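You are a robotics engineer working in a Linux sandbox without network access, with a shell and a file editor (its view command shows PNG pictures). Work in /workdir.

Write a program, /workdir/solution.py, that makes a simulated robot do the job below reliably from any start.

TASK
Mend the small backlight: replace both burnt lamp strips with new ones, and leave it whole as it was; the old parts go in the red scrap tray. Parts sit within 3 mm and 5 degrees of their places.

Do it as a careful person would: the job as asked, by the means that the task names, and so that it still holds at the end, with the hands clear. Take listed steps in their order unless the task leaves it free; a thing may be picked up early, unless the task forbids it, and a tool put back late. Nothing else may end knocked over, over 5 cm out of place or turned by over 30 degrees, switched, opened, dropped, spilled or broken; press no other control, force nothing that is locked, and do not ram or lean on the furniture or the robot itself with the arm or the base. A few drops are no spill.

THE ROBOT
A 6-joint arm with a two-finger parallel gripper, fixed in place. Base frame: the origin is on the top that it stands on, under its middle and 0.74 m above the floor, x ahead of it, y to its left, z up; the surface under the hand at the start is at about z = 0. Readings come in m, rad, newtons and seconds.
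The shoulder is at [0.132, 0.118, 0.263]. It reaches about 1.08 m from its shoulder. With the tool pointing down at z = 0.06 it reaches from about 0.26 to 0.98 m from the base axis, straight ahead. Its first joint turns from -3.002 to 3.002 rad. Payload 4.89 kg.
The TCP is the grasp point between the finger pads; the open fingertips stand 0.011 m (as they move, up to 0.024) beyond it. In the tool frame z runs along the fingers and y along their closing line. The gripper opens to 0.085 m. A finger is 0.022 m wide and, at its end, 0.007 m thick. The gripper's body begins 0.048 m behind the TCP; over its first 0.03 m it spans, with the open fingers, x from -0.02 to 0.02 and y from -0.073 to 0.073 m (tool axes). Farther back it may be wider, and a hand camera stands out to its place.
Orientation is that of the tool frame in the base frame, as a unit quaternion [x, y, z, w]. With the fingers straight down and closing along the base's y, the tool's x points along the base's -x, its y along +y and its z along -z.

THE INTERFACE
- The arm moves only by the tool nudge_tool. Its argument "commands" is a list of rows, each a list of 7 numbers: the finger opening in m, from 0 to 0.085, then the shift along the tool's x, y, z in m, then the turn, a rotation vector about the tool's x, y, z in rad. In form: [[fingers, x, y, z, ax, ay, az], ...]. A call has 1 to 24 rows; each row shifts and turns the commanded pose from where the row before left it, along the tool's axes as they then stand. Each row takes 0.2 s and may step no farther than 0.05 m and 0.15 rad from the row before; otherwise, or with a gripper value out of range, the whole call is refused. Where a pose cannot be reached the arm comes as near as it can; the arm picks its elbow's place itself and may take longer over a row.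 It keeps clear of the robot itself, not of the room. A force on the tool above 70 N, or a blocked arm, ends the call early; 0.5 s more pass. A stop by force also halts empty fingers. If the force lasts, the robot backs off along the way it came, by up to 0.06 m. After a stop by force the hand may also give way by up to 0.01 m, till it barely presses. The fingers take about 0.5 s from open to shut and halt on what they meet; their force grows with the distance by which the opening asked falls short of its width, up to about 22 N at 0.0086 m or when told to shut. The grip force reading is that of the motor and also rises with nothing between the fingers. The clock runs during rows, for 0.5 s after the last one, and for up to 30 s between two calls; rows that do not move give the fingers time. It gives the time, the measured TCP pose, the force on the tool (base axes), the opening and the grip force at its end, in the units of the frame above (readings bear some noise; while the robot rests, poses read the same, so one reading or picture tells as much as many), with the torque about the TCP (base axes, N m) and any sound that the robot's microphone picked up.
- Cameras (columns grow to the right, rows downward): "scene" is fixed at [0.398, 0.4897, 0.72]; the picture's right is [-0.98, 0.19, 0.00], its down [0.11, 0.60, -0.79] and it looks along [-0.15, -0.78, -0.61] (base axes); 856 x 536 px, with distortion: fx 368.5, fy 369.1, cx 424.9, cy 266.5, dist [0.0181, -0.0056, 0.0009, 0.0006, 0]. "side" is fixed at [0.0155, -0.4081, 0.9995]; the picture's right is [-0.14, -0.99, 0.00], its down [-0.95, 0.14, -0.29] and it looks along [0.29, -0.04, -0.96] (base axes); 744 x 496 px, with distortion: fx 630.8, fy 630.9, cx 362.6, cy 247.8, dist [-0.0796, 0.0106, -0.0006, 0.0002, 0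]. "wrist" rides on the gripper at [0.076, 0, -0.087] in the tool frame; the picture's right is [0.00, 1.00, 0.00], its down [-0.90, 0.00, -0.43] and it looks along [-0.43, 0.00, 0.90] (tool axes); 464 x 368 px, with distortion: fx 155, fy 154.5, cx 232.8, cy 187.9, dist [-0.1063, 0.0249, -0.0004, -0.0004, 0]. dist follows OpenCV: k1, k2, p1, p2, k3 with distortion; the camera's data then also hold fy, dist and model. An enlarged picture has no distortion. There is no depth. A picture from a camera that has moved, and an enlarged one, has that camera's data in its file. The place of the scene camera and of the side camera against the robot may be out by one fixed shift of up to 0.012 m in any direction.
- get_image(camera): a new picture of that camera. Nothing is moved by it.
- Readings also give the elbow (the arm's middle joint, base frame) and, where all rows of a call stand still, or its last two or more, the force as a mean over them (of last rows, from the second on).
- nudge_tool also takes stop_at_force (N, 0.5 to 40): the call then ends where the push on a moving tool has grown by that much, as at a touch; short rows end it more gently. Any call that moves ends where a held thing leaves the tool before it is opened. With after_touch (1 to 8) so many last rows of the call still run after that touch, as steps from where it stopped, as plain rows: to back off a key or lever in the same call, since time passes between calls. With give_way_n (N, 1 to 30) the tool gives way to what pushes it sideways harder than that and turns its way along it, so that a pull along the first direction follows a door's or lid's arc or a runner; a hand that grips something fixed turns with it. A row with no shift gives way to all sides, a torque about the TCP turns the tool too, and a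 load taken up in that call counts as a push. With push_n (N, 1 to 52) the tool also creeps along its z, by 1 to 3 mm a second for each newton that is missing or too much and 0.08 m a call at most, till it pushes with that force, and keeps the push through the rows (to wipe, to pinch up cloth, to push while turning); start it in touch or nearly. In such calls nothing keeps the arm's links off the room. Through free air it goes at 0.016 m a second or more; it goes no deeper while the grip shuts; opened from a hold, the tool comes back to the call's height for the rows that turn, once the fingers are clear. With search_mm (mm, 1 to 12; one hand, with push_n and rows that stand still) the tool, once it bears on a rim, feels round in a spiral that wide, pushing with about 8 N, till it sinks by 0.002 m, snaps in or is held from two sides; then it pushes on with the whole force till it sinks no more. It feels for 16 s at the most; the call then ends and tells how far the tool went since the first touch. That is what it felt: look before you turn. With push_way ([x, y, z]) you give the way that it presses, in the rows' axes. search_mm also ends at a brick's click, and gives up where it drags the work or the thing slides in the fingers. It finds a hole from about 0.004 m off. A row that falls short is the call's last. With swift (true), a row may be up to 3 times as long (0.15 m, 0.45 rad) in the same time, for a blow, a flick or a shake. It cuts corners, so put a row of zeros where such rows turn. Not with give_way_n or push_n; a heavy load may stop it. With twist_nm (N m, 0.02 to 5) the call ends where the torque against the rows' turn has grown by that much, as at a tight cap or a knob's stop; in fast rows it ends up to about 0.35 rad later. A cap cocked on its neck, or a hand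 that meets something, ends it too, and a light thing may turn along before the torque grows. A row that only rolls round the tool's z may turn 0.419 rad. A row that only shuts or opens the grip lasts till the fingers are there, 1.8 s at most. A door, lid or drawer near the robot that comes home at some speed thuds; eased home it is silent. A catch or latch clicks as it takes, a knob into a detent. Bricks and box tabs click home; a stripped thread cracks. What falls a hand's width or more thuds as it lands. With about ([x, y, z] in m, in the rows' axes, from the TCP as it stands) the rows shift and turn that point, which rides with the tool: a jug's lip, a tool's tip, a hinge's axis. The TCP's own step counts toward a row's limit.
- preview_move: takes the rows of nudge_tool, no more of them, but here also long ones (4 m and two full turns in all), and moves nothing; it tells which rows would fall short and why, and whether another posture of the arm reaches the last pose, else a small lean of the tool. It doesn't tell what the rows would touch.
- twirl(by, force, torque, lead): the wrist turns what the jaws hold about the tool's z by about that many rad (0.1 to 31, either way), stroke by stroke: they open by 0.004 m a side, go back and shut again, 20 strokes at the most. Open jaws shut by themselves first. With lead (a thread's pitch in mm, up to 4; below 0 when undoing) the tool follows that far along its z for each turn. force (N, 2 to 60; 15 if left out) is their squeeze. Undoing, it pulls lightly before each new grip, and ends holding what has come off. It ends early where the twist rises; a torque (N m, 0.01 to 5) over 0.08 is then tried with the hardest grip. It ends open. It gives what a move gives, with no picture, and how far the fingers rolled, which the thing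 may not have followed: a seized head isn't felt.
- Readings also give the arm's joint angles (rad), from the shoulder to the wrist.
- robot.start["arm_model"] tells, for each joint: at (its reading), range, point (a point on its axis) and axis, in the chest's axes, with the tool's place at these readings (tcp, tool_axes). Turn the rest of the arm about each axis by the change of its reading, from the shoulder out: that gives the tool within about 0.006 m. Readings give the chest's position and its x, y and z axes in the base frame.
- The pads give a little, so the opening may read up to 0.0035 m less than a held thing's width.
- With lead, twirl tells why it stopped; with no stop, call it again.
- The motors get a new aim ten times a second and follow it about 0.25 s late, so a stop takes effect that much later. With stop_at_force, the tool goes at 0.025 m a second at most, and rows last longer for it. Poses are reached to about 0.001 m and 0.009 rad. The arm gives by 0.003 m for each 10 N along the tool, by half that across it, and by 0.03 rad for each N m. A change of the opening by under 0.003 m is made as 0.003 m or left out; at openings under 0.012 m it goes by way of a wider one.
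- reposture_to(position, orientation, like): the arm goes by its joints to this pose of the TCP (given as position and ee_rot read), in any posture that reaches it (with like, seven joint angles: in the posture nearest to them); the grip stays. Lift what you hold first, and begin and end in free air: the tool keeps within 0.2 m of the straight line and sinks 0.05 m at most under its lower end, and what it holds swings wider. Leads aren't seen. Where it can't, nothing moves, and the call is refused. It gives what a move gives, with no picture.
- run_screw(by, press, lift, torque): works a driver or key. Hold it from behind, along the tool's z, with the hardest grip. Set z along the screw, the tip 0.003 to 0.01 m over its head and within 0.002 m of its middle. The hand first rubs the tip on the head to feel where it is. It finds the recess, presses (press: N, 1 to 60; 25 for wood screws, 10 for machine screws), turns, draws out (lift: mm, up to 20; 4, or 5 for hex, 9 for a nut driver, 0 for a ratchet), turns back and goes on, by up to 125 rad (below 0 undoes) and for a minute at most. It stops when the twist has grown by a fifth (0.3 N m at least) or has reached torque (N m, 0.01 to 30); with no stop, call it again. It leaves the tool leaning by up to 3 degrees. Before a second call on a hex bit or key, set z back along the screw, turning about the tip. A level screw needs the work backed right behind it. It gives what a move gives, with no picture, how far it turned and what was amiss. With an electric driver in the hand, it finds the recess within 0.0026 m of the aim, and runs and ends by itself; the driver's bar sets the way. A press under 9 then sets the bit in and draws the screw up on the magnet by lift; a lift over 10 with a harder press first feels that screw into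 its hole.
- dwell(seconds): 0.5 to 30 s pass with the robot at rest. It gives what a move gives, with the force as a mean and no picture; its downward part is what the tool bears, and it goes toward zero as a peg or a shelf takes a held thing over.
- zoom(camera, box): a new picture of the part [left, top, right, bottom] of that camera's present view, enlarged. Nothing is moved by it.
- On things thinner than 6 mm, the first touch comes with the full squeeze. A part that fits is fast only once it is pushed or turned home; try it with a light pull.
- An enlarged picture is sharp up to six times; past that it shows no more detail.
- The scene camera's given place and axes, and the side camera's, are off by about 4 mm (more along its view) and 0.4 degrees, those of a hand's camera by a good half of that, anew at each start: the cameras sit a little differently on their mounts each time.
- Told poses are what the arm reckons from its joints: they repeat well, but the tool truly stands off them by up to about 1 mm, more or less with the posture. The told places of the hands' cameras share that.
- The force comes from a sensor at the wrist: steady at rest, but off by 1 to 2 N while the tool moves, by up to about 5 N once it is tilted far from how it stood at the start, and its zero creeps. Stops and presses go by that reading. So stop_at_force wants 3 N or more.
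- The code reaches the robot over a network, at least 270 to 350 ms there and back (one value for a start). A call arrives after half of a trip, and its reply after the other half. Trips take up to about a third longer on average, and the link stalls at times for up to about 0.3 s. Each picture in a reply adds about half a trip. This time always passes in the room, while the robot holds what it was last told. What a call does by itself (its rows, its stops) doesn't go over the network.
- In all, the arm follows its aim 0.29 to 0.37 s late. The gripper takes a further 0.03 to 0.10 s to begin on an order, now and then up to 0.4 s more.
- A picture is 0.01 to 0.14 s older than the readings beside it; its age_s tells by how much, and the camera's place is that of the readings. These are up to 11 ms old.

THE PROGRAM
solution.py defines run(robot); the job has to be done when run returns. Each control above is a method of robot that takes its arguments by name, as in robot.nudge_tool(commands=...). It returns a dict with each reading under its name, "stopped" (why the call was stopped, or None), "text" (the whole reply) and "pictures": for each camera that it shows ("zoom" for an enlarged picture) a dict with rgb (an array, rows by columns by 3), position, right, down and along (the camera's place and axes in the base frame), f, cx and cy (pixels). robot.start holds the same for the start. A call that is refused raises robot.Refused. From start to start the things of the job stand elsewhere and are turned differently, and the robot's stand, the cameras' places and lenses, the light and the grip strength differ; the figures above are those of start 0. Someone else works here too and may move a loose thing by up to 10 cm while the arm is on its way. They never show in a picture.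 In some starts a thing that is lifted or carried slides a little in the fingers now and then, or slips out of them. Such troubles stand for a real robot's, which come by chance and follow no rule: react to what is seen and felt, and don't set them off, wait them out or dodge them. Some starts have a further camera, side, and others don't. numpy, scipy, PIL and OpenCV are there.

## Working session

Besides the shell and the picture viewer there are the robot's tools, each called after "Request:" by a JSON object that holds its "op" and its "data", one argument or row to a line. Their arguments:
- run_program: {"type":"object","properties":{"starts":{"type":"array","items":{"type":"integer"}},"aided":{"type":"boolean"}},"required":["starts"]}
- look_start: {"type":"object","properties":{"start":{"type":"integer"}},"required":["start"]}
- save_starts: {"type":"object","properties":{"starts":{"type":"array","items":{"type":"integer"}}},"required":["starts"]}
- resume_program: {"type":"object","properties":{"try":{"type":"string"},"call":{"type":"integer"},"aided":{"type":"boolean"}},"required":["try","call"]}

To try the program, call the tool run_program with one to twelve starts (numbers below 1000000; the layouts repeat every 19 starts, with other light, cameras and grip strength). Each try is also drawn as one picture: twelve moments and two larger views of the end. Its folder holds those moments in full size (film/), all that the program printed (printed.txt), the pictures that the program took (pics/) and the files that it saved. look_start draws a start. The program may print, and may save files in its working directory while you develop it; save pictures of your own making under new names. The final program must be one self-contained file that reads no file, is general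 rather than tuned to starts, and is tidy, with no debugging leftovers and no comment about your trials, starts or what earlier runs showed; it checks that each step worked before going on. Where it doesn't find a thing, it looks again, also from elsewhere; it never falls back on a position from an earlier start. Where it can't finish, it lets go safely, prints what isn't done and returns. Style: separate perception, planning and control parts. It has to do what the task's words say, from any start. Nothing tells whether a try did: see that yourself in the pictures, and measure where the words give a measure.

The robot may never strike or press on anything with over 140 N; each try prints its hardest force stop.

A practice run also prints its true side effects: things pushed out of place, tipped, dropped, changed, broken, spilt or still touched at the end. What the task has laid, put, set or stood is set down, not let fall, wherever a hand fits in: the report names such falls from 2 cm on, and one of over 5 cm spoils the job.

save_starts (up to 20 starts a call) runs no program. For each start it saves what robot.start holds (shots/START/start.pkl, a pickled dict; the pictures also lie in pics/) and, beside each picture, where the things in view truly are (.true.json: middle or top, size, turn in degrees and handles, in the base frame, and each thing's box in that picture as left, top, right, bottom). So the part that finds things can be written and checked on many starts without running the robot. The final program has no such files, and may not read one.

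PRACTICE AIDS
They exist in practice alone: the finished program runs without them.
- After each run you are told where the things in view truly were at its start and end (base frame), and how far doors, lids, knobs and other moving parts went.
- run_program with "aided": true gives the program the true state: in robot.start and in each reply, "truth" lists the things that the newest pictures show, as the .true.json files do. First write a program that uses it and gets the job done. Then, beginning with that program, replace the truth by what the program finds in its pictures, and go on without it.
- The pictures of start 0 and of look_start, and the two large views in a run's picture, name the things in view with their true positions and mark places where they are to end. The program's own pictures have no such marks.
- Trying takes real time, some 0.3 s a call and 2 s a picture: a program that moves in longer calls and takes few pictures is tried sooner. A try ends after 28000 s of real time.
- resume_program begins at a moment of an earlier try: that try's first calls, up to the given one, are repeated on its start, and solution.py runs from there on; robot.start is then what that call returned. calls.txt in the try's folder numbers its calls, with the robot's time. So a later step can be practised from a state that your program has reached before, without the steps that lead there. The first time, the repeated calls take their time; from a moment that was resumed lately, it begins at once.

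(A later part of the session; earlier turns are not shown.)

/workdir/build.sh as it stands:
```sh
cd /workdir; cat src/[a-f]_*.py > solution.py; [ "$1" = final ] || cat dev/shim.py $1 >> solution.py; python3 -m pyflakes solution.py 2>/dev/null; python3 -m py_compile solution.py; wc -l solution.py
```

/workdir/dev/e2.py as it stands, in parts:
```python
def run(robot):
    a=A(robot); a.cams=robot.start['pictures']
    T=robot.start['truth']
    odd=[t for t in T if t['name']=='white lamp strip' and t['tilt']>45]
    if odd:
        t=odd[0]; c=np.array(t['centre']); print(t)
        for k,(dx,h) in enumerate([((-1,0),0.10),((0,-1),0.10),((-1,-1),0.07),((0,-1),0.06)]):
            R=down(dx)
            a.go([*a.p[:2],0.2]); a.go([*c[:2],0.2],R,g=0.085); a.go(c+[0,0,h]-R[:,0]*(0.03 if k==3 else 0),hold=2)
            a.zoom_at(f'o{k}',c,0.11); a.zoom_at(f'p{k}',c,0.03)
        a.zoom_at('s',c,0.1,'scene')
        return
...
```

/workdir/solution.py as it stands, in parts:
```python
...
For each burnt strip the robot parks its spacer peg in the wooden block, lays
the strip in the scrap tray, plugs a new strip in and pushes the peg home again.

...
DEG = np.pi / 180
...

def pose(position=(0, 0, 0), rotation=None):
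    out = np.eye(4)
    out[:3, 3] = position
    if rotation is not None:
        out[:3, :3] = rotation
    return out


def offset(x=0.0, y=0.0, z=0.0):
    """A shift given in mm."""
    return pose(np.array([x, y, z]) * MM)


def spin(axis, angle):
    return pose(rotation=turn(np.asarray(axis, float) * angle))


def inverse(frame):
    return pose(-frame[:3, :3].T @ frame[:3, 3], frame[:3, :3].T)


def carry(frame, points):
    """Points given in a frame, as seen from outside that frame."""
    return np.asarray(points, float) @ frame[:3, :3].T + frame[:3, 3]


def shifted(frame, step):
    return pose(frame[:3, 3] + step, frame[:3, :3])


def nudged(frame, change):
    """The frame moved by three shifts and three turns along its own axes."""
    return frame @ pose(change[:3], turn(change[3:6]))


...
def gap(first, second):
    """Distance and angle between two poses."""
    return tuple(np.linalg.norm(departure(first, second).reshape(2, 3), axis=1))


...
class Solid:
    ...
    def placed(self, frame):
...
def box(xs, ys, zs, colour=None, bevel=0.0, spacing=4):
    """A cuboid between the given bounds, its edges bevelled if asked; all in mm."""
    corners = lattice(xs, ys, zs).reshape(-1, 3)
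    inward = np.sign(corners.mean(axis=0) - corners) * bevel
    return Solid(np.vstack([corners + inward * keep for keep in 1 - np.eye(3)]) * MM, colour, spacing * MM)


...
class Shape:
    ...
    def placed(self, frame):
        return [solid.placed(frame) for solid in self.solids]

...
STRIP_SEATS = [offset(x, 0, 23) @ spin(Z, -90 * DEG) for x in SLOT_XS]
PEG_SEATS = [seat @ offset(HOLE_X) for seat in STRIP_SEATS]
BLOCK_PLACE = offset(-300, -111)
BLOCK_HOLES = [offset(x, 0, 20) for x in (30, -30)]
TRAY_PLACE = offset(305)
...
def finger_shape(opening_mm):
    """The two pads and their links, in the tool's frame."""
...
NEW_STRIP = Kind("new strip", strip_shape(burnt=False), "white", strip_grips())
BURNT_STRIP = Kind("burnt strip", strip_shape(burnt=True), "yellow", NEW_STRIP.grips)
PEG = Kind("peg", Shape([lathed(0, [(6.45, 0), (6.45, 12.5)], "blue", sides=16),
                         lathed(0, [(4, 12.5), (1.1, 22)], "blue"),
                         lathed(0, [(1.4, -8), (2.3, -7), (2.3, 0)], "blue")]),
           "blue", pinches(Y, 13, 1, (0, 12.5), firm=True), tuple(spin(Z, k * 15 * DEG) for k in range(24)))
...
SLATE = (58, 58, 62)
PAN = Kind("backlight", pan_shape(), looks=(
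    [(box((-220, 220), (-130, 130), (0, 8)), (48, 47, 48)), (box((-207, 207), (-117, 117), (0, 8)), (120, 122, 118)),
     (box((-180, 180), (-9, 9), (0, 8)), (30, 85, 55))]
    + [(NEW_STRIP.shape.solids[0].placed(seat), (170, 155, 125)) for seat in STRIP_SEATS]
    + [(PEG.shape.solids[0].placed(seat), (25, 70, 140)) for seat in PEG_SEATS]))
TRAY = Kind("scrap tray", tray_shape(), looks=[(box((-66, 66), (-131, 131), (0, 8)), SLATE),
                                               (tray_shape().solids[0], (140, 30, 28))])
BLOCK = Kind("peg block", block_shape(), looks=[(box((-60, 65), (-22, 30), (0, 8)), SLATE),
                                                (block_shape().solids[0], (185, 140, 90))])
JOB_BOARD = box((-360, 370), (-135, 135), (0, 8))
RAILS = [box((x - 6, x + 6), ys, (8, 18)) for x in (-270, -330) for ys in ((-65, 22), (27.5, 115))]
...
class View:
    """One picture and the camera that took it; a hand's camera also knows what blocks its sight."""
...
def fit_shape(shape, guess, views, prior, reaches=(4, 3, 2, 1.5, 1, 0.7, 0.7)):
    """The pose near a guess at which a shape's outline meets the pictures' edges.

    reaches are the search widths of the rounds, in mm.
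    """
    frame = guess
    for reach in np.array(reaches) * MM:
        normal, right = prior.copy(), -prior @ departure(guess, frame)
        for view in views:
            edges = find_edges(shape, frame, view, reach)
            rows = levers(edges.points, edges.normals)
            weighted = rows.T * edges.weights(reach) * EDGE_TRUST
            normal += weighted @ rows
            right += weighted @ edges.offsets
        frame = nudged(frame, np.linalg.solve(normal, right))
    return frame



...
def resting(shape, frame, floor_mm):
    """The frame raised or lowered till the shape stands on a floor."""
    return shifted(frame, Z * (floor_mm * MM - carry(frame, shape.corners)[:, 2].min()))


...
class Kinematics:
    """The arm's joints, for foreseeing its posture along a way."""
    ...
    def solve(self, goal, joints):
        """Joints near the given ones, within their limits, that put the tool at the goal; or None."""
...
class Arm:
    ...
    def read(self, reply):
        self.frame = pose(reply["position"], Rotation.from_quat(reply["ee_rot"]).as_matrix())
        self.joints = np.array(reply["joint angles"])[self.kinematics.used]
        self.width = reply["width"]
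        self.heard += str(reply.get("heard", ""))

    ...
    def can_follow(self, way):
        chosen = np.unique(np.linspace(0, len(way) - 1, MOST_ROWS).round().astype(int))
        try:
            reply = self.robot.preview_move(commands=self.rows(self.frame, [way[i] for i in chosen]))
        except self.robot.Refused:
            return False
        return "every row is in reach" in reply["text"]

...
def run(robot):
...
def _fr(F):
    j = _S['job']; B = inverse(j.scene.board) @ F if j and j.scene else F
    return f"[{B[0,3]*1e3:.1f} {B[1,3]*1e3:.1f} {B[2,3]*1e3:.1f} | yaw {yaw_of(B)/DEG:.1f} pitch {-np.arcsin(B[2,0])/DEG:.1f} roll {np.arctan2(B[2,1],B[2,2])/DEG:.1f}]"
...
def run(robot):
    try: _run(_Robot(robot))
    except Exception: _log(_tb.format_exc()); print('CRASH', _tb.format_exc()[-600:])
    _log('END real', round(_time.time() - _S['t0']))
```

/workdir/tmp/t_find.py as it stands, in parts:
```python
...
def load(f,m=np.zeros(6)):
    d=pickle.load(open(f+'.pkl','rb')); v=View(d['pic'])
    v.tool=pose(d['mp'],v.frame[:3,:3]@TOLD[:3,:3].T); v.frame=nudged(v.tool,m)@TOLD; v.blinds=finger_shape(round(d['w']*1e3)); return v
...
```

```bash
cd /workdir; cat > dev/mock.py <<'E'
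import sys,os,pickle,json
os.makedirs('/workdir/tmp/mock',exist_ok=True); os.chdir('/workdir/tmp/mock'); sys.path.insert(0,'/workdir')
from solution import *
import solution as S
RGB={'white':(200,195,188),'dark':(60,45,35),'black':(20,20,20),'yellow':(170,125,50),'blue':(30,80,170),'red':(140,30,28),'green':(30,85,55),None:(112,114,110)}
class Mock:
    class Refused(Exception): pass
    def __init__(s,i):
        s.start=st=pickle.load(open(f'/workdir/shots/{i}/start.pkl','rb')); s.k=Kinematics(st)
        tr={(t['name'],tuple(t.get('centre',t.get('top')))):t for c in st['pictures'] for t in json.load(open(f'/workdir/shots/{i}/pics/000_{c}.true.json'))['things']}.values()
        t=[t for t in tr if t['name']=='scrap tray'][0]; s.B=B=pose([*t['top'][:2],0])@spin(Z,t['yaw']*DEG)@offset(-305)
        s.parts=[[BURNT_STRIP if j in(0,2) else NEW_STRIP,B@x] for j,x in enumerate(STRIP_SEATS)]+[[PEG,B@x] for x in PEG_SEATS]
        for t in tr:
            if t['name']=='white lamp strip' and t['centre'][2]!=0.025:
                s.parts.append([NEW_STRIP,pose(t['centre'])@spin(Z,(t['yaw']-90)*DEG)@spin(X if t['tilt']>20 else Y,t['tilt']*DEG)@offset(z=-2)])
        s.T=pose(st['position'],Rotation.from_quat(st['ee_rot']).as_matrix()); s.q=np.array(st['joint angles'])[s.k.used]; s.w=.085; s.held=None; s.t=0
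        s.lens=View(st['pictures']['wrist']); s.mount=inverse(s.T)@s.lens.frame; s.slip=np.array([.002,-.001,.001,.003,-.002,.002])
    def reply(s,**k):
        q=np.zeros(7); q[s.k.used]=s.q
        return dict(position=s.T[:3,3],ee_rot=Rotation.from_matrix(s.T[:3,:3]).as_quat(),width=s.w,stopped=None,clock=s.t,contact_force=[0,0,0],**{'joint angles':q},**k)
    def preview_move(s,commands): return dict(text='every row is in reach')
    def nudge_tool(s,commands,stop_at_force=None):
        assert 0<len(commands)<=24; ex={}; json.dumps(commands)
        for c in commands:
            assert np.linalg.norm(c[1:4])<=.05 and np.linalg.norm(c[4:])<=.15 and 0<=c[0]<=.085,c
            s.T=nudged(s.T,np.array(c[1:])); s.q=s.k.solve(s.T,s.q); s.t+=.2; assert s.q is not None
            if c[0]>0:
                if s.held and not any(gap(s.held[1],s.B@x)[0]<.004 for x in STRIP_SEATS+PEG_SEATS) and s.held[0] is not PEG:
                    r=np.arctan2(s.held[1][2,1],s.held[1][2,2]); s.held[1]=resting(s.held[0].shape,s.held[1]@spin(X,round(r/np.pi*2)*np.pi/2-r),13)
                s.w=c[0]; s.held=None
            elif not s.held:
                p=min(s.parts,key=lambda p:np.linalg.norm(p[1][:3,3]-carry(s.T,(0,0,.02)))); s.held=p; s.rel=inverse(s.T)@p[1]
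                s.w=.013 if p[0] is PEG else .018 if abs(s.rel[1,1])>.7 else .022 if (inverse(s.rel))[2,3]>-.012 else .0032
            if s.held:
                F=s.T@s.rel
                for x in STRIP_SEATS+PEG_SEATS+[BLOCK_PLACE@h for h in BLOCK_HOLES]:
                    d=F[:3,3]-(s.B@x)[:3,3]
                    if np.hypot(*d[:2])<.0015 and d[2]<0 and c[3]>0: ex=dict(heard='snap'); F=shifted(F,-d[2]*Z)
                s.held[1]=F
        s.t+=.9; return s.reply(**ex)
    def zoom(s,camera,box):
        assert 0<=box[0]<box[2]<=464 and 0<=box[1]<box[3]<=368,box
        a=(np.array(box,float).reshape(2,2)-s.lens.centre)/s.lens.focal; a*=1+.1*(a**2).sum(1,keepdims=True).clip(0,1.5); f=min(np.array([464,374])/(a[1]-a[0])); c=np.array([232,187])-a.mean(0)*f
        told=s.T@s.mount; C=inverse(nudged(told,s.slip)); im=np.zeros((374*3,464*3,3),np.uint8); im[:]=(160,140,105)
        so=[(JOB_BOARD.placed(s.B),SLATE)]+[(x.placed(s.B),(150,115,80)) for x in RAILS]
        for k,F in [(PAN,s.B),(TRAY,s.B@TRAY_PLACE),(BLOCK,s.B@BLOCK_PLACE)]+s.parts:
            so+=[(x,(45,45,45) if k is PAN and x.colour is None and np.ptp(x.corners[:,2])>.015 else RGB[x.colour]) for x in k.shape.placed(F)]
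        so+=[(x,(35,35,35)) for x in finger_shape(round(s.w*1e3)).placed(s.T)[:6]]
        for x,col in sorted(so,key=lambda p:p[0].corners[:,2].mean()):
            L=carry(C,x.corners)
            if L[:,2].min()<.015: continue
            cv2.fillConvexPoly(im,cv2.convexHull((((L[:,:2]/L[:,2:]*f+c)*3+1)*8).clip(-3e5,3e5).astype(np.int32)),col,8,3)
        rgb=cv2.resize(im,(464,374),interpolation=cv2.INTER_AREA); cv2.imwrite('last.png',rgb[:,:,::-1]); s.t+=.5
        return dict(clock=s.t,pictures=dict(zoom=dict(rgb=rgb,position=told[:3,3],right=told[:3,0],down=told[:3,1],along=told[:3,2],f=f,cx=c[0],cy=c[1])))
m=Mock(int(sys.argv[1])); S.run(m)
for k,F in m.parts: print(k.name,S._fr(F))
E
time python3 dev/mock.py 18; head -c 9000 tmp/mock/log.txt
```

```text
The backlight is mended.
burnt strip [285.1 -0.3 21.0 | yaw -90.2 pitch -0.0 roll -0.0]
new strip [-49.9 0.1 23.0 | yaw -90.1 pitch -0.0 roll 0.0]
burnt strip [325.1 -0.3 21.0 | yaw -90.2 pitch -0.0 roll -0.0]
new strip [150.1 -0.4 23.0 | yaw -90.1 pitch -0.0 roll 0.0]
peg [-150.1 -55.3 23.0 | yaw -120.3 pitch -0.7 roll 0.1]
peg [-50.0 -55.9 23.0 | yaw -90.1 pitch -0.0 roll 0.0]
peg [49.6 -56.1 23.0 | yaw -120.3 pitch -0.2 roll 0.1]
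peg [150.0 -56.4 23.0 | yaw -90.1 pitch -0.0 roll 0.0]
new strip [50.1 -0.0 21.0 | yaw -90.2 pitch 0.1 roll 0.0]
new strip [-149.9 0.5 23.0 | yaw -90.1 pitch 0.1 roll 0.6]
   1.3 #1     mv2 g85 f- [381.3 -300.3 360.0 | yaw 179.9 pitch 0.1 roll -0.1] F [0 0 0] w85.0  
   1.3 #1   match_looks (0.89, (array([ 299.4, -526.6]), -88)) cpu1.1
   1.3 #1   match_looks (0.85, (array([ 291.1, -518.9]), -88)) cpu1.0
   1.3 #1   match_looks (0.89, (array([ 299.1, -518.6]), -88)) cpu1.0
   4.4 #3     mv11 g85 f- [6.9 44.8 356.7 | yaw -92.0 pitch 0.0 roll -0.0] F [0 0 0] w85.0  
   4.4 #3   look_from  cpu0.1
   4.9 #4   match_looks (0.87, (array([ 293.4, -520.6]), -90)) cpu0.3
   4.9 #4   scorch 0.77
   4.9 #4   scorch -0.44
   4.9 #4   scorch 0.77
   4.9 #4   scorch -0.44
   8.6 #6     mv14 g85 f- [52.1 -35.0 125.7 | yaw -165.0 pitch 0.0 roll -0.0] F [0 0 0] w85.0  
   8.6 #6   look_from  cpu0.1
  13.3 #10    mv14 g85 f- [-0.7 -40.1 208.1 | yaw -90.0 pitch 15.0 roll -0.0] F [0 0 0] w85.0  
  13.3 #10  look_from  cpu0.1
  18.0 #14    mv14 g85 f- [-52.4 -36.3 125.7 | yaw -15.0 pitch 0.0 roll -0.0] F [0 0 0] w85.0  
  18.0 #14  look_from  cpu0.1
  19.0 #16  slip [ 1.9 -1.1  0.9] [ 2.5 -0.5 -0.1] pan [ 292.  -519.9    0. ] -89.85227758457377
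  19.0 #16   fit000 cal fixture90 n1 like 0.97 [-0.7 -1.4 0.0 | yaw 0.1 pitch 0.0 roll 0.0] moved [-0.7 -1.4  0. ] [0.  0.  0.1] 
  22.3 #18    mv12 g85 f- [-269.8 87.2 202.7 | yaw -75.1 pitch 0.0 roll -0.0] F [0 0 0] w85.0  
  22.3 #18  look_from  cpu0.1
  22.8 #19  sightings ['[-270.0 24.8 20.0 | yaw 89.9', '[-330.0 25.0 20.0 | yaw 89.9', '[-120.2 -116.3 20.0 | yaw 104.9', '[-277.4 126.2 20.0 | yaw 98.9', '[-141.0 -3.9 20.0 | yaw 95.9', '[-335.9 125.2 20.0 | yaw 98.9'] cpu0.2
  23.3 #20   fit001  new strip n96 like 0.98 [-269.6 25.9 21.1 | yaw -90.0 pitch -0.3 roll 1.5] moved [ 5.6 -1.1 12.1] [  -0.5   -2.3 -179.9] 
  23.8 #21   fit002  new strip n96 like 0.87 [-329.4 25.8 21.2 | yaw -90.0 pitch -0.1 roll -6.4] moved [ 5.3 -3.9 12.2] [  -0.2   10.1 -179.5] 
  24.3 #22   fit003  new strip n96 like 0.22 [-126.0 -110.8 26.5 | yaw 105.1 pitch 1.1 roll 35.9] moved [18.3  8.  17.5] [35.9  1.1 -0.1] 
  24.8 #23   fit004  new strip n96 like 0.40 [-269.4 112.2 26.1 | yaw 90.0 pitch -0.6 roll -177.5] moved [-14.7  -6.1  17.1] [-177.    13.7   -1.2] 
  28.1 #25    mv12 g85 f- [-267.2 107.2 136.5 | yaw -135.1 pitch 0.0 roll -0.0] F [0 0 0] w85.0  
  28.1 #25  look_from  cpu0.1
  28.6 #26   fit005  new strip n97 like 0.97 [-269.8 25.8 20.6 | yaw -90.0 pitch 0.2 roll 1.4] moved [ 0.1 -0.1 -0.5] [-0.1  0.5  0. ] 
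  30.7 #28    mv6 g85 f- [-323.8 67.6 136.6 | yaw -150.1 pitch 0.0 roll -0.0] F [0 0 0] w85.0  
  30.7 #28  look_from  cpu0.1
  31.2 #29   fit006  new strip n97 like 0.98 [-329.9 25.9 20.5 | yaw -90.0 pitch 0.2 roll 0.4] moved [-0.1 -0.4 -0.7] [ 6.8  0.3 -0. ] 
  31.2 #31  transfer ('peg', 'peg block', 48, (np.float64(0.25), 0.013000000000000001, '[-150.0 -53.5 50.2 | yaw -90.0 pitch -15.0 roll -0.0]')) cpu0.2
  34.5 #33    mv12 g21 f- [-150.0 -53.5 70.2 | yaw -90.0 pitch -15.0 roll -0.0] F [0 0 0] w21.0  
  35.5 #35   fit007  fixture90 n1 like 0.96 [-0.1 0.3 0.1 | yaw -0.0 pitch 0.0 roll 0.0] moved [-0.1  0.3  0.1] [ 0.  0. -0.] 
  35.5 #35   fit008  peg n1 like 0.93 [-150.2 -55.7 23.4 | yaw -90.0 pitch -0.1 roll -0.1] moved [ 0.1 -0.   0.2] [-0.  -0.1 -0. ] 
  36.8 #36    mv2 g21 f6 [-150.1 -53.2 60.5 | yaw -90.0 pitch -15.1 roll -0.1] F [0 0 0] w21.0  
  38.7 #37    mv5 g21 f6 [-150.1 -53.2 50.5 | yaw -90.0 pitch -15.1 roll -0.1] F [0 0 0] w21.0  
  39.8 #38    mv1 g0 f- [-150.1 -53.2 50.5 | yaw -90.0 pitch -15.1 roll -0.1] F [0 0 0] w13.0  
  41.9 #39    mv6 g0 f38 [-150.1 -53.2 92.1 | yaw -90.0 pitch -15.1 roll -0.1] F [0 0 0] w13.0  
  41.9 #39  take  cpu0.3
  41.9 #40  placement [-270.0 -111.0 20.0 | yaw -120.0 pitch -0.0 roll 0.0] cpu0.1
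  44.4 #41    mv8 g0 f- [-268.8 -108.8 92.1 | yaw -120.0 pitch -15.0 roll -0.0] F [0 0 0] w13.0  
  45.4 #43   fit009  peg n1 like 0.90 [-270.0 -111.0 64.7 | yaw -120.0 pitch -0.5 roll 0.0] moved [-0.   0.  -0.3] [ 0.  -0.5  0. ] 
  45.4 #43   fit010  fixture3 n1 like 0.97 [-300.3 -110.3 0.4 | yaw -0.0 pitch -0.0 roll -0.0] moved [-0.3  0.7  0.4] [-0. -0. -0.] 
  46.9 #44    mv3 g0 f6 [-269.2 -108.4 60.8 | yaw -120.1 pitch -14.5 roll -0.0] F [0 0 0] w13.0  
  48.2 #45    mv2 g0 f6 [-269.2 -108.4 57.8 | yaw -120.1 pitch -14.5 roll -0.0] F [0 0 0] w13.0  
  51.1 #46    mv10 g0 f6 [-269.2 -108.4 46.3 | yaw -120.1 pitch -14.5 roll -0.0] F [0 0 0] w13.0 snap 
  52.2 #47    mv1 g0 f- [-269.2 -108.4 46.3 | yaw -120.1 pitch -14.5 roll -0.0] F [0 0 0] w13.0 snap 
  52.2 #47  lower (np.True_, '[-269.2 -108.4 47.8 | yaw -120.1 pitch -14.5 roll -0.0]') cpu0.0
  53.3 #48    mv1 g21 f- [-269.2 -108.4 46.3 | yaw -120.1 pitch -14.5 roll -0.0] F [0 0 0] w21.0  
  55.2 #49    mv5 g21 f- [-269.2 -108.4 82.5 | yaw -120.1 pitch -14.5 roll -0.0] F [0 0 0] w21.0  
  56.2 #51   fit011  fixture6 n1 like 0.98 [-300.3 -110.3 0.3 | yaw -0.0 pitch -0.0 roll 0.0] moved [-0.  -0.   0.3] [ 0. -0.  0.] 
  56.2 #51   fit012  peg n1 like 0.93 [-270.3 -110.3 20.4 | yaw -120.0 pitch 0.4 roll -0.0] moved [0. 0. 0.] [-0.   0.4 -0. ] 
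  56.2 #51  leave  cpu0.4
  56.2 #51  bring DONE peg -> peg block real 13 cpu0.9
  56.2 #53  transfer ('burnt strip', 'scrap tray', 84, (np.float64(0.24), 0.018000000000000002, '[-150.1 0.3 47.0 | yaw -90.0 pitch 0.0 roll -0.0]')) cpu0.1
  58.9 #55    mv9 g26 f- [-150.1 0.3 80.3 | yaw -90.0 pitch 0.0 roll -0.0] F [0 0 0] w26.0  
  59.9 #57   fit013  fixture87 n1 like 0.95 [0.0 0.3 0.1 | yaw -0.0 pitch 0.0 roll 0.0] moved [0.1 0.  0.1] [0. 0. 0.] 
  59.9 #57   fit014  burnt strip n1 like 0.91 [-150.0 0.3 23.2 | yaw -90.0 pitch 0.1 roll -0.0] moved [ 0.  -0.   0.1] [-0.  0.  0.] 
  61.4 #58    mv3 g26 f6 [-150.0 0.3 57.0 | yaw -90.0 pitch 0.1 roll -0.0] F [0 0 0] w26.0  
  63.3 #59    mv5 g26 f6 [-150.0 0.3 47.0 | yaw -90.0 pitch 0.1 roll -0.0] F [0 0 0] w26.0  
  64.4 #60    mv1 g0 f- [-150.0 0.3 47.0 | yaw -90.0 pitch 0.1 roll -0.0] F [0 0 0] w18.0  
  66.5 #61    mv6 g0 f38 [-150.0 0.3 88.8 | yaw -90.0 pitch 0.1 roll -0.0] F [0 0 0] w18.0  
  66.5 #61  take  cpu0.3
  66.5 #62  placement [285.0 0.0 20.0 | yaw -90.0 pitch -0.0 roll 0.0] cpu0.1
  71.0 #63    mv18 g0 f- [285.0 0.0 88.8 | yaw -90.0 pitch -0.0 roll -0.0] F [0 0 0] w18.0  
  72.0 #65   fit015  burnt strip n1 like 0.89 [285.0 -0.1 65.1 | yaw -90.0 pitch -0.1 roll 0.0] moved [0.1 0.  0.1] [ 0.  -0.1  0. ] 
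  72.0 #65   fit016  fixture5 n1 like 0.96 [305.0 -0.5 0.1 | yaw -0.0 pitch -0.0 roll -0.0] moved [-0.  -0.5  0.1] [-0. -0. -0.] 
  73.7 #66    mv4 g0 f6 [285.0 -0.4 47.9 | yaw -90.0 pitch 0.1 roll -0.0] F [0 0 0] w18.0  
  75.8 #67    mv6 g0 f6 [285.0 -0.4 42.4 | yaw -90.0 pitch 0.1 roll -0.0] F [0 0 0] w18.0  
  76.9 #68    mv1 g0 f- [285.0 -0.4 42.4 | yaw -90.0 pitch 0.1 roll -0.0] F [0 0 0] w18.0  
  76.9 #68  lower (np.True_, '[285.0 -0.4 43.9 | yaw -90.0 pitch 0.1 roll -0.0]') cpu0.0
  78.0 #69    mv1 g26 f- [285.0 -0.4 42.4 | yaw -90.0 pitch 0.1 roll -0.0] F [0 0 0] w26.0  
  79.9 #70    mv5 g26 f- [285.0 -0.4 80.3 | yaw -90.0 pitch 0.1 roll -0.0] F [0 0 0] w26.0  
  80.9 #72   fit017  burnt strip n1 like 0.84 [284.9 -0.5 21.4 | yaw -90.0 pitch -0.0 roll 0.0] moved [ 0.  -0.   1.3] [ 0. -0. -0.] 
  80.9 #72  leave  cpu0.4
  80.9 #72  bring DONE burnt strip -> scrap tray real 14 cpu0.9
  80.9 #74  transfer ('new strip', 'backlight', 1, (np.float64(0.24), 0.018000000000000002, '[-270.4 25.7 44.4 | yaw -90.0 pitch 0.2 roll 1.4]')) cpu0.1
  86.2 #76    mv22 g26 f- [-271.2 25.7 80.8 | yaw -90.0 pitch 0.2 roll 1.4] F [0 0 0] w26.0  
  87.2 #78   fit018  new strip n1 like 0.97 [-270.0 25.5 21.2 | yaw -90.0 pitch -0.4 roll -0.2] moved [ 0.3 -0.2  0.6] [-1.5 -0.6  0. ] 
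  88.7 #79    mv3 g26 f6 [-269.9 25.6 55.0 | yaw -90.0 pitch -0.4 roll -0.2] F [0 0 0] w26.0  
  90.6 #80    mv5 g26 f6 [-269.9 25.6 45.0 | yaw -90.0 pitch -0.4 roll -0.2] F [0 0 0] w26.0  
  91.7 #81    mv1 g0 f- [-269.9 25.6 45.0 | yaw -90.0 pitch -0.4 roll -0.2] F [0 0 0] w18.0  
  93.8 #82    mv6 g0 f38 [-269.9 25.6 88.8 | yaw -90.0 pitch -0.4 roll -0.2] F [0 0 0] w18.0  
  93.8 #82  take  cpu0.2
  93.8 #83  placement [-150.0 0.3 23.1 | yaw -90.0 pitch 0.0 roll -0.0] cpu0.1
  96.3 #84    mv8 g0 f- [-150.0 0.3 88.8 | yaw -90.0 pitch 0.0 roll -0.0] F [0 0 0] w18.0  
  97.3 #86   fit019  new strip n1 like 0.86 [-149.9 0.4 64.3 | yaw -90.1 pitch 0.4 roll -0.4] moved [-0.1  0.1 -0.7] [-0.4  0.3 -0.1] 
  97.3 #86   fit020  fixture75 n1 like 0.97 [0.0 0.3 0.1 | yaw -0.0 pitch -0.0 roll -0.0] moved [ 0.  -0.   0.1] [-0. -0. -0.] 
  98.8 #87    mv3 g0 f6 [-150.3 0.4 60.6 | yaw -90.0 pitch -0.3 roll 0.4] F [0 0 0] w18.0  
 100.1 #88    mv2 g0 f6 [-150.3 0.4 57.6 | yaw -90.0 pitch -0.3 roll 0.4] F [0 0 0] w18.0  
 103.8 #89    mv14 g0 f25 [-150.3 0.4 40.6 | yaw -90.0 pitch -0.3 roll 0.4] F [0 0 0] w18.0 snap 
 104.9 #90    mv1 g0 f- [-150.3 0.4 40.6 | yaw -90.0 pitch -0.3 roll 0.4] F [0 0 0] w18.0 snap 
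 104.9 #90  lower (True, '[-150.3 0.4 47.6 | yaw -90.0 pitch -0.3 roll 0.4]') cpu0.0
 106.0 #91    mv1 g26 f- [-150.3 0.4 40.6 | yaw -90.0 pitch -0.3 roll 0.4] F [0 0 0] w26.0  
 107.9 #92    mv5 g26 f- [-150.5 0.4 80.5 | yaw -90.0 
real	0m21.282s
user	0m21.286s
sys	0m0.307s
```

Request:
{"op": "run_program", "data": {
  "starts": [18,0,3,4],
  "aided": true
}}

```text
start 18: the program ran to its end; ended at 308 s after 206 calls; force stops 0; side effects: none; picture: runs/012_start18/film.png
truly, at the start (base frame, m): white lamp strip middle [0.317, -0.19, 0.022], turned -90.0 degrees; spacer peg middle [0.236, -0.37, 0.03], turned -90.0 degrees; white lamp strip middle [0.292, -0.47, 0.025], turned -90.0 degrees; spacer peg middle [0.236, -0.47, 0.03], turned -90.0 degrees; white lamp strip middle [0.317, -0.25, 0.022], turned -90.0 degrees; spacer peg middle [0.236, -0.57, 0.03], turned -90.0 degrees; white lamp strip middle [0.292, -0.67, 0.025], turned -90.0 degrees; spacer peg middle [0.236, -0.67, 0.03], turned -90.0 degrees; burnt lamp strip middle [0.292, -0.37, 0.025], turned -90.0 degrees; burnt lamp strip middle [0.292, -0.57, 0.025], turned -90.0 degrees; scrap tray top [0.292, -0.825, 0.012], turned -90.0 degrees; backlight pan middle [0.292, -0.52, 0.017], turned -90.0 degrees; grey job board middle [0.292, -0.525, 0.01], turned -90.0 degrees; leaflet middle [0.554, -0.612, 0.133], turned -93.0 degrees
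truly, at the end (base frame, m): white lamp strip middle [0.292, -0.57, 0.025], turned -90.0 degrees; spacer peg middle [0.236, -0.37, 0.029], turned -119.0 degrees; white lamp strip middle [0.292, -0.47, 0.025], turned -90.0 degrees; spacer peg middle [0.236, -0.47, 0.03], turned -90.0 degrees; white lamp strip middle [0.292, -0.37, 0.025], turned -90.0 degrees; spacer peg middle [0.236, -0.57, 0.029], turned -116.0 degrees; white lamp strip middle [0.292, -0.67, 0.025], turned -90.0 degrees; spacer peg middle [0.236, -0.67, 0.03], turned -90.0 degrees; burnt lamp strip middle [0.291, -0.805, 0.022], turned -91.0 degrees; burnt lamp strip middle [0.293, -0.846, 0.022], turned -90.0 degrees; scrap tray top [0.292, -0.825, 0.012], turned -90.0 degrees; backlight pan middle [0.292, -0.52, 0.017], turned -90.0 degrees; grey job board middle [0.292, -0.525, 0.01], turned -90.0 degrees; red scrap tray middle [0.292, -0.825, 0.021], turned -90.0 degrees; leaflet middle [0.554, -0.612, 0.133], turned -93.0 degrees
The backlight is mended.

start 0: the program ran to its end; ended at 343 s after 216 calls; force stops 0; side effects: none; picture: runs/012_start0/film.png
truly, at the start (base frame, m): white lamp strip middle [0.401, -0.163, 0.018], turned 55.0 degrees; spacer peg middle [0.236, -0.37, 0.03], turned -90.0 degrees; white lamp strip middle [0.292, -0.47, 0.025], turned -90.0 degrees; spacer peg middle [0.236, -0.47, 0.03], turned -90.0 degrees; white lamp strip middle [0.317, -0.25, 0.022], turned -90.0 degrees; spacer peg middle [0.236, -0.57, 0.03], turned -90.0 degrees; white lamp strip middle [0.292, -0.67, 0.025], turned -90.0 degrees; spacer peg middle [0.236, -0.67, 0.03], turned -90.0 degrees; burnt lamp strip middle [0.292, -0.37, 0.025], turned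 -90.0 degrees; burnt lamp strip middle [0.292, -0.57, 0.025], turned -90.0 degrees; scrap tray top [0.292, -0.825, 0.012], turned -90.0 degrees
truly, at the end (base frame, m): white lamp strip middle [0.292, -0.37, 0.025], turned -90.0 degrees; spacer peg middle [0.236, -0.37, 0.03], turned -92.0 degrees; white lamp strip middle [0.292, -0.47, 0.025], turned -90.0 degrees; spacer peg middle [0.236, -0.47, 0.03], turned -90.0 degrees; white lamp strip middle [0.292, -0.57, 0.025], turned -90.0 degrees; spacer peg middle [0.236, -0.57, 0.03], turned -127.0 degrees; white lamp strip middle [0.292, -0.67, 0.025], turned -90.0 degrees; spacer peg middle [0.236, -0.67, 0.03], turned -90.0 degrees; burnt lamp strip middle [0.292, -0.805, 0.022], turned -90.0 degrees; burnt lamp strip middle [0.292, -0.846, 0.022], turned -90.0 degrees; scrap tray top [0.292, -0.825, 0.012], turned -90.0 degrees; backlight pan middle [0.292, -0.52, 0.017], turned -90.0 degrees; grey job board middle [0.292, -0.525, 0.01], turned -90.0 degrees; red scrap tray middle [0.292, -0.825, 0.021], turned -90.0 degrees; leaflet middle [0.555, -0.575, 0.133], turned -90.0 degrees
The backlight is mended.

start 3: the program ran to its end; ended at 511 s after 338 calls; force stops 0; side effects: none; picture: runs/012_start3/film.png
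truly, at the start (base frame, m): white lamp strip middle [0.288, 0.161, 0.022], turned -45.0 degrees; spacer peg middle [0.358, -0.024, 0.03], turned -45.0 degrees; white lamp strip middle [0.468, -0.055, 0.025], turned -45.0 degrees; spacer peg middle [0.429, -0.095, 0.03], turned -45.0 degrees; white lamp strip middle [0.33, 0.118, 0.022], turned -45.0 degrees; spacer peg middle [0.499, -0.165, 0.03], turned -45.0 degrees; white lamp strip middle [0.61, -0.197, 0.025], turned -45.0 degrees; spacer peg middle [0.57, -0.236, 0.03], turned -45.0 degrees; burnt lamp strip middle [0.397, 0.016, 0.025], turned -45.0 degrees; burnt lamp strip middle [0.539, -0.126, 0.025], turned -45.0 degrees; scrap tray top [0.719, -0.306, 0.012], turned -45.0 degrees; leaflet middle [0.687, 0.133, 0.133], turned -46.0 degrees; backlight pan middle [0.503, -0.091, 0.017], turned -45.0 degrees; grey job board middle [0.507, -0.094, 0.01], turned -45.0 degrees
truly, at the end (base frame, m): white lamp strip middle [0.539, -0.126, 0.025], turned -45.0 degrees; spacer peg middle [0.358, -0.024, 0.029], turned -67.0 degrees; white lamp strip middle [0.468, -0.055, 0.025], turned -45.0 degrees; spacer peg middle [0.429, -0.095, 0.03], turned -45.0 degrees; white lamp strip middle [0.397, 0.015, 0.025], turned -45.0 degrees; spacer peg middle [0.499, -0.166, 0.029], turned -74.0 degrees; white lamp strip middle [0.61, -0.197, 0.025], turned -45.0 degrees; spacer peg middle [0.57, -0.236, 0.03], turned -45.0 degrees; burnt lamp strip middle [0.706, -0.292, 0.022], turned -45.0 degrees; burnt lamp strip middle [0.734, -0.32, 0.022], turned 135.0 degrees; scrap tray top [0.719, -0.306, 0.012], turned -45.0 degrees; backlight pan middle [0.504, -0.091, 0.017], turned -45.0 degrees; grey job board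 middle [0.507, -0.094, 0.01], turned -45.0 degrees; red scrap tray middle [0.719, -0.306, 0.021], turned -45.0 degrees; leaflet middle [0.687, 0.133, 0.133], turned -46.0 degrees
The backlight is mended.

start 4: the program ran to its end; ended at 415 s after 308 calls; force stops 0; side effects: none; picture: runs/012_start4/film.png
truly, at the start (base frame, m): white lamp strip middle [0.856, -0.319, 0.015], turned 130.0 degrees; spacer peg middle [0.63, -0.236, 0.03], turned 180.0 degrees; white lamp strip middle [0.53, -0.292, 0.025], turned 180.0 degrees; spacer peg middle [0.53, -0.236, 0.03], turned 180.0 degrees; white lamp strip middle [0.75, -0.317, 0.022], turned 180.0 degrees; spacer peg middle [0.43, -0.236, 0.03], turned 180.0 degrees; white lamp strip middle [0.33, -0.292, 0.025], turned 180.0 degrees; spacer peg middle [0.33, -0.236, 0.03], turned 180.0 degrees; burnt lamp strip middle [0.63, -0.292, 0.025], turned 180.0 degrees; burnt lamp strip middle [0.43, -0.292, 0.025], turned 180.0 degrees; scrap tray top [0.175, -0.292, 0.012], turned 180.0 degrees; backlight pan middle [0.48, -0.292, 0.017], turned 180.0 degrees; grey job board middle [0.475, -0.292, 0.01], turned 180.0 degrees
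truly, at the end (base frame, m): white lamp strip middle [0.856, -0.319, 0.015], turned 130.0 degrees; spacer peg middle [0.63, -0.236, 0.03], turned 179.0 degrees; white lamp strip middle [0.529, -0.292, 0.025], turned -180.0 degrees; spacer peg middle [0.529, -0.236, 0.03], turned -180.0 degrees; white lamp strip middle [0.629, -0.292, 0.025], turned 180.0 degrees; spacer peg middle [0.75, -0.18, 0.027], turned 180.0 degrees; white lamp strip middle [0.329, -0.292, 0.025], turned -180.0 degrees; spacer peg middle [0.329, -0.236, 0.03], turned -180.0 degrees; burnt lamp strip middle [0.194, -0.291, 0.022], turned 180.0 degrees; burnt lamp strip middle [0.579, -0.292, 0.024], turned 180.0 degrees; scrap tray top [0.175, -0.292, 0.012], turned -180.0 degrees; backlight pan middle [0.479, -0.292, 0.017], turned -180.0 degrees; grey job board middle [0.475, -0.292, 0.01], turned -180.0 degrees; leaflet middle [0.404, -0.576, 0.133], turned 178.0 degrees; red scrap tray middle [0.175, -0.292, 0.021], turned -180.0 degrees
Stopped: a part could not be turned the right way up.
Not done: scrap the burnt one of strip 3; plug in the new one of strip 3; put back the peg of strip 3.
```

```bash
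cd /workdir; cat > tmp/ev.sh <<'E'
# events only
for d in "$@"; do echo "== $d"; grep -v "   mv[0-9]\| look_from \|scorch\| take  \| leave  \|placement\|lower (True\|lower (np.True" $d/log.txt | grep -v "fit[0-9]* .* n1 like \(0.[6-9]\|1\.\)" | sed 's/np.float64//; s/0000000000[0-9]*//; s/  */ /g' | cut -c1-${W:-190}; done
E
sh tmp/ev.sh runs/012_start3 | head -90; sh tmp/ev.sh runs/012_start4 | sed -n '10,60p'
```

```text
== runs/012_start3
 2.3 #1 match_looks (0.88, (array([499.7, -86.9]), -44)) cpu1.0
 2.3 #1 match_looks (0.87, (array([511.1, -86.7]), -44)) cpu1.1
 2.3 #1 match_looks (0.89, (array([499.7, -86.9]), -44)) cpu1.1
 9.5 #4 match_looks (0.87, (array([506.1, -89. ]), -45)) cpu0.2
 25.1 #16 slip [ 1.3 -2.9 -1.3] [-1.2 -0.3 -0.4] pan [502.9 -91.3 -0.1] -44.95975777942572
 30.8 #19 sightings ['[-270.0 25.0 20.0 | yaw 90.0', '[-330.0 25.0 20.0 | yaw 90.0', '[-67.1 13.2 20.0 | yaw -144.0', '[-338.4 126.8 20.0 | yaw 99.0', '[-256.2 -110.9 20.0 | yaw 102.0', '[-2
 30.8 #20 fit001 new strip n96 like 0.98 [-270.1 24.8 19.5 | yaw -90.0 pitch 0.4 roll 0.1] moved [ 4.3 -0.7 10.5] [ -0.6 0.2 180. ] truth-est [0.6 0.9 0.5]
 30.8 #21 fit002 new strip n96 like 0.98 [-330.1 24.9 19.5 | yaw -90.1 pitch 0.4 roll -0.3] moved [ 4.3 -3.2 10.5] [ -0.6 -0.4 180. ] truth-est [1.1 1.5 0.5]
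 30.8 #22 fit003 new strip n96 like 0.13 [-65.6 10.7 9.1 | yaw 35.5 pitch 1.7 roll -90.0] moved [11.4 -1.4 0.1] [ 2.4 126.6 -126.7] truth-est [ 3.6 -19.6 15.9]
 30.8 #23 fit004 new strip n96 like 0.31 [-331.5 131.0 15.5 | yaw 91.0 pitch 3.4 roll 0.6] moved [ 2.8 -10.3 6.5] [ 0.8 3.4 -7.9] truth-est [-73. -74.7 4.5]
 40.9 #26 fit005 new strip n97 like 0.98 [-270.0 25.0 19.7 | yaw -90.0 pitch 0.2 roll 0.3] moved [-0.1 0. 0.2] [ 0.2 -0.1 0. ] truth-est [0.5 0.8 0.3]
 46.0 #29 fit006 new strip n97 like 0.98 [-330.0 24.9 19.8 | yaw -90.0 pitch 0.2 roll -0.1] moved [-0.1 0.1 0.2] [ 0.1 -0.2 0.1] truth-est [1. 1.5 0.2]
 46.0 #31 transfer ('peg', 'peg block', 48, (0.27, 0.013, '[-150.0 -50.8 50.2 | yaw -90.0 pitch -30.0 roll 0.0]')) cpu0.2
 65.3 #43 fit009 peg n1 like 0.59 [-269.4 -111.1 65.9 | yaw -119.9 pitch 0.2 roll -0.3] moved [-0.3 0.5 0.2] [-0.2 0.4 -0.1] truth-est [ 1.2 0.6 -0.9]
 73.2 #47 lower (np.False_, '[-267.6 -106.8 48.2 | yaw -120.2 pitch -30.4 roll 0.2]') cpu0.0
 78.2 #52 fit011 peg n1 like 0.54 [-269.2 -112.0 65.1 | yaw -120.0 pitch 1.1 roll 0.1] moved [-0.3 0.2 -0.2] [-0.1 0.8 -0.1] truth-est [ 0.8 1.3 -1.1]
 90.5 #60 bring DONE peg -> peg block real 116 cpu1.2
 90.5 #62 transfer ('burnt strip', 'scrap tray', 84, ((0.24), 0.018, '[-150.0 -0.2 47.4 | yaw -90.1 pitch -0.0 roll -0.0]')) cpu0.2
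 122.0 #81 fit019 burnt strip n1 like 0.59 [285.1 -0.1 21.4 | yaw -89.6 pitch -0.2 roll -2.7] moved [0.1 0.1 1. ] [-2.7 -0.3 0.5] truth-est [ 1.3 0.9 -1.4]
 122.0 #81 bring DONE burnt strip -> scrap tray real 158 cpu1.0
 122.0 #83 transfer ('new strip', 'backlight', 1, ((0.32), 0.018, '[-270.2 30.3 45.8 | yaw -90.1 pitch -14.8 roll 0.3]')) cpu0.2
 156.0 #103 bring DONE new strip -> backlight real 198 cpu1.0
 156.0 #105 transfer ('peg', 'backlight', 24, (0.27, 0.013, '[-267.0 -107.4 48.5 | yaw -119.9 pitch -30.0 roll -0.0]')) cpu0.1
 187.5 #125 leave TROUBLE a peg does not sit right
 190.3 #126 get_clear cpu0.1
 190.3 #128 transfer ('peg', 'backlight', 24, ((0.45), 0.013, '[-148.0 -52.4 50.0 | yaw -120.1 pitch -8.8 roll 0.2]')) cpu0.1
 218.8 #148 bring DONE peg -> backlight real 287 cpu1.8
 218.8 #150 transfer ('peg', 'peg block', 48, (0.27, 0.013, '[49.9 -51.3 50.1 | yaw -90.1 pitch -30.0 roll 0.1]')) cpu0.2
 237.9 #162 fit038 peg n1 like 0.59 [-269.2 -114.7 65.0 | yaw -119.9 pitch -1.7 roll -0.5] moved [ 0.8 0.4 -0.3] [-0.1 -1.9 -0.1] truth-est [ 1.4 0.2 -0. ]
 250.4 #170 bring DONE peg -> peg block real 320 cpu1.0
 250.4 #172 transfer ('burnt strip', 'scrap tray', 84, ((0.24), 0.018, '[49.9 -0.1 47.1 | yaw -90.1 pitch -0.0 roll 0.0]')) cpu0.1
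 289.0 #194 leave TROUBLE a burnt strip cannot be brought to the scrap tray as it is held
 308.8 #206 get_clear cpu0.5
 308.8 #208 transfer ('burnt strip', 'scrap tray', 84, ((0.24), 0.018, '[-99.9 -0.2 46.6 | yaw -90.0 pitch -0.3 roll -0.0]')) cpu0.1
 345.1 #230 leave TROUBLE a burnt strip cannot be brought to the scrap tray as it is held
 364.5 #242 get_clear cpu0.5
 364.5 #244 transfer ('burnt strip', 'scrap tray', 84, ((0.24), 0.018, '[-99.5 -0.0 46.6 | yaw -89.8 pitch -0.0 roll 0.0]')) cpu0.1
 402.2 #268 bring DONE burnt strip -> scrap tray real 507 cpu4.7
 402.2 #270 transfer ('new strip', 'backlight', 1, ((0.32), 0.018, '[-329.9 30.2 45.9 | yaw -90.0 pitch -14.8 roll -0.1]')) cpu0.2
 439.9 #291 bring DONE new strip -> backlight real 548 cpu1.0
 439.9 #293 transfer ('peg', 'backlight', 24, (0.27, 0.013, '[-267.7 -107.2 47.3 | yaw -119.9 pitch -30.0 roll 0.0]')) cpu0.2
 473.9 #313 leave TROUBLE a peg does not sit right
 476.9 #314 get_clear cpu0.1
 476.9 #316 transfer ('peg', 'backlight', 24, ((0.28), 0.013, '[49.4 -57.0 49.0 | yaw -104.9 pitch 4.8 roll 1.5]')) cpu0.1
 506.1 #336 bring DONE peg -> backlight real 636 cpu1.9
 509.1 #337 get_clear cpu0.0
 511.3 #338 END real 640
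 30.6 #22 fit003 new strip n96 like 0.18 [-142.2 -10.2 22.9 | yaw 96.7 pitch 0.2 roll 174.4] moved [-1.5 -6.6 13.9] [ -0.8 179.6 8.8] truth-est [ 9.2 -9.1 4.1]
 30.6 #23 fit004 new strip n96 like 0.51 [-333.7 20.6 6.5 | yaw -91.2 pitch 4.3 roll 109.5] moved [11.8 -0.5 -2.5] [109.5 1.5 -5.1] truth-est [41.7 -4.4 9.1]
 40.2 #26 fit005 new strip n97 like 0.82 [-270.4 23.9 19.6 | yaw -90.0 pitch 0.2 roll 0.7] moved [ 0.3 -0.3 -1. ] [ 0.6 -0.2 0.1] truth-est [0.8 0.5 0.4]
 47.3 #29 fit006 new strip n97 like 0.80 [-375.8 26.2 14.5 | yaw -139.3 pitch 7.0 roll 5.1] moved [0.5 0. 0. ] [ 0.3 -0.4 0.2] truth-est [ 1.1 1.2 -1.5]
 47.3 #31 transfer ('peg', 'peg block', 48, (0.04, 0.013, '[-150.0 -56.0 48.6 | yaw -90.0 pitch -0.0 roll 0.0]')) cpu0.2
 81.0 #51 bring DONE peg -> peg block real 103 cpu0.9
 81.0 #53 transfer ('burnt strip', 'scrap tray', 84, ((0.24), 0.018, '[-150.0 -0.6 46.9 | yaw -90.0 pitch -0.0 roll 0.0]')) cpu0.2
 110.1 #72 fit017 burnt strip n1 like 0.53 [285.3 -0.2 21.5 | yaw -89.9 pitch -1.7 roll -5.3] moved [-0.4 0.6 0.1] [-5.3 -1.7 0.1] truth-est [ 0.7 0.4 -1.5]
 110.1 #72 bring DONE burnt strip -> scrap tray real 141 cpu0.9
 110.1 #74 transfer ('new strip', 'backlight', 1, ((0.24), 0.018, '[-270.7 23.8 43.4 | yaw -90.0 pitch 0.2 roll 0.7]')) cpu0.1
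 142.6 #94 bring DONE new strip -> backlight real 181 cpu1.0
 142.6 #96 transfer ('peg', 'backlight', 24, (0.04, 0.013, '[-269.8 -112.7 45.6 | yaw -90.1 pitch 0.0 roll -0.0]')) cpu0.1
 172.5 #116 bring DONE peg -> backlight real 220 cpu1.0
 172.5 #118 transfer ('peg', 'peg block', 48, (0.04, 0.013, '[50.2 -57.3 49.1 | yaw -90.1 pitch 0.0 roll 0.1]')) cpu0.1
 203.0 #138 bring DONE peg -> peg block real 260 cpu0.9
 203.0 #138 transfer ('burnt strip', 'scrap tray', 84, None) cpu0.1
 203.0 #140 transfer ('burnt strip', 'backlight', 84, ((0.24), 0.018, '[50.4 0.0 46.9 | yaw -90.0 pitch -0.0 roll 0.0]')) cpu0.1
 231.9 #159 transfer ('burnt strip', 'scrap tray', 84, None) cpu0.1
 231.9 #161 transfer ('burnt strip', 'backlight', 84, ((0.24), 0.018, '[-99.1 0.0 46.3 | yaw -90.2 pitch -0.3 roll 0.3]')) cpu0.1
 257.5 #180 transfer ('burnt strip', 'scrap tray', 84, None) cpu0.1
 257.5 #182 transfer ('burnt strip', 'backlight', 84, ((0.24), 0.018, '[-98.6 -0.0 46.3 | yaw -90.2 pitch -0.2 roll -0.0]')) cpu0.1
 282.8 #201 transfer ('burnt strip', 'scrap tray', 84, None) cpu0.1
 282.8 #203 transfer ('burnt strip', 'backlight', 84, ((0.24), 0.018, '[-99.6 0.2 46.4 | yaw -89.7 pitch -0.2 roll 0.2]')) cpu0.1
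 308.2 #222 transfer ('burnt strip', 'scrap tray', 84, None) cpu0.1
 308.2 #224 transfer ('burnt strip', 'backlight', 84, ((0.24), 0.018, '[-99.1 -1.3 46.1 | yaw -90.1 pitch -0.3 roll -0.1]')) cpu0.1
 333.6 #243 transfer ('burnt strip', 'scrap tray', 84, None) cpu0.1
 333.6 #245 transfer ('burnt strip', 'backlight', 84, ((0.24), 0.018, '[-99.2 -0.5 46.4 | yaw -90.2 pitch -0.3 roll 0.2]')) cpu0.1
 359.1 #264 transfer ('burnt strip', 'scrap tray', 84, None) cpu0.1
 359.1 #266 transfer ('burnt strip', 'backlight', 84, ((0.24), 0.018, '[-98.7 -0.3 46.2 | yaw -89.7 pitch -0.2 roll 0.2]')) cpu0.1
 384.6 #285 transfer ('burnt strip', 'scrap tray', 84, None) cpu0.1
 384.6 #287 transfer ('burnt strip', 'backlight', 84, ((0.24), 0.018, '[-98.8 -0.6 46.3 | yaw -90.0 pitch -0.3 roll 0.1]')) cpu0.1
 410.0 #306 bring TROUBLE a part could not be turned the right way up
 412.5 #307 get_clear cpu0.1
 414.6 #308 END real 502
```

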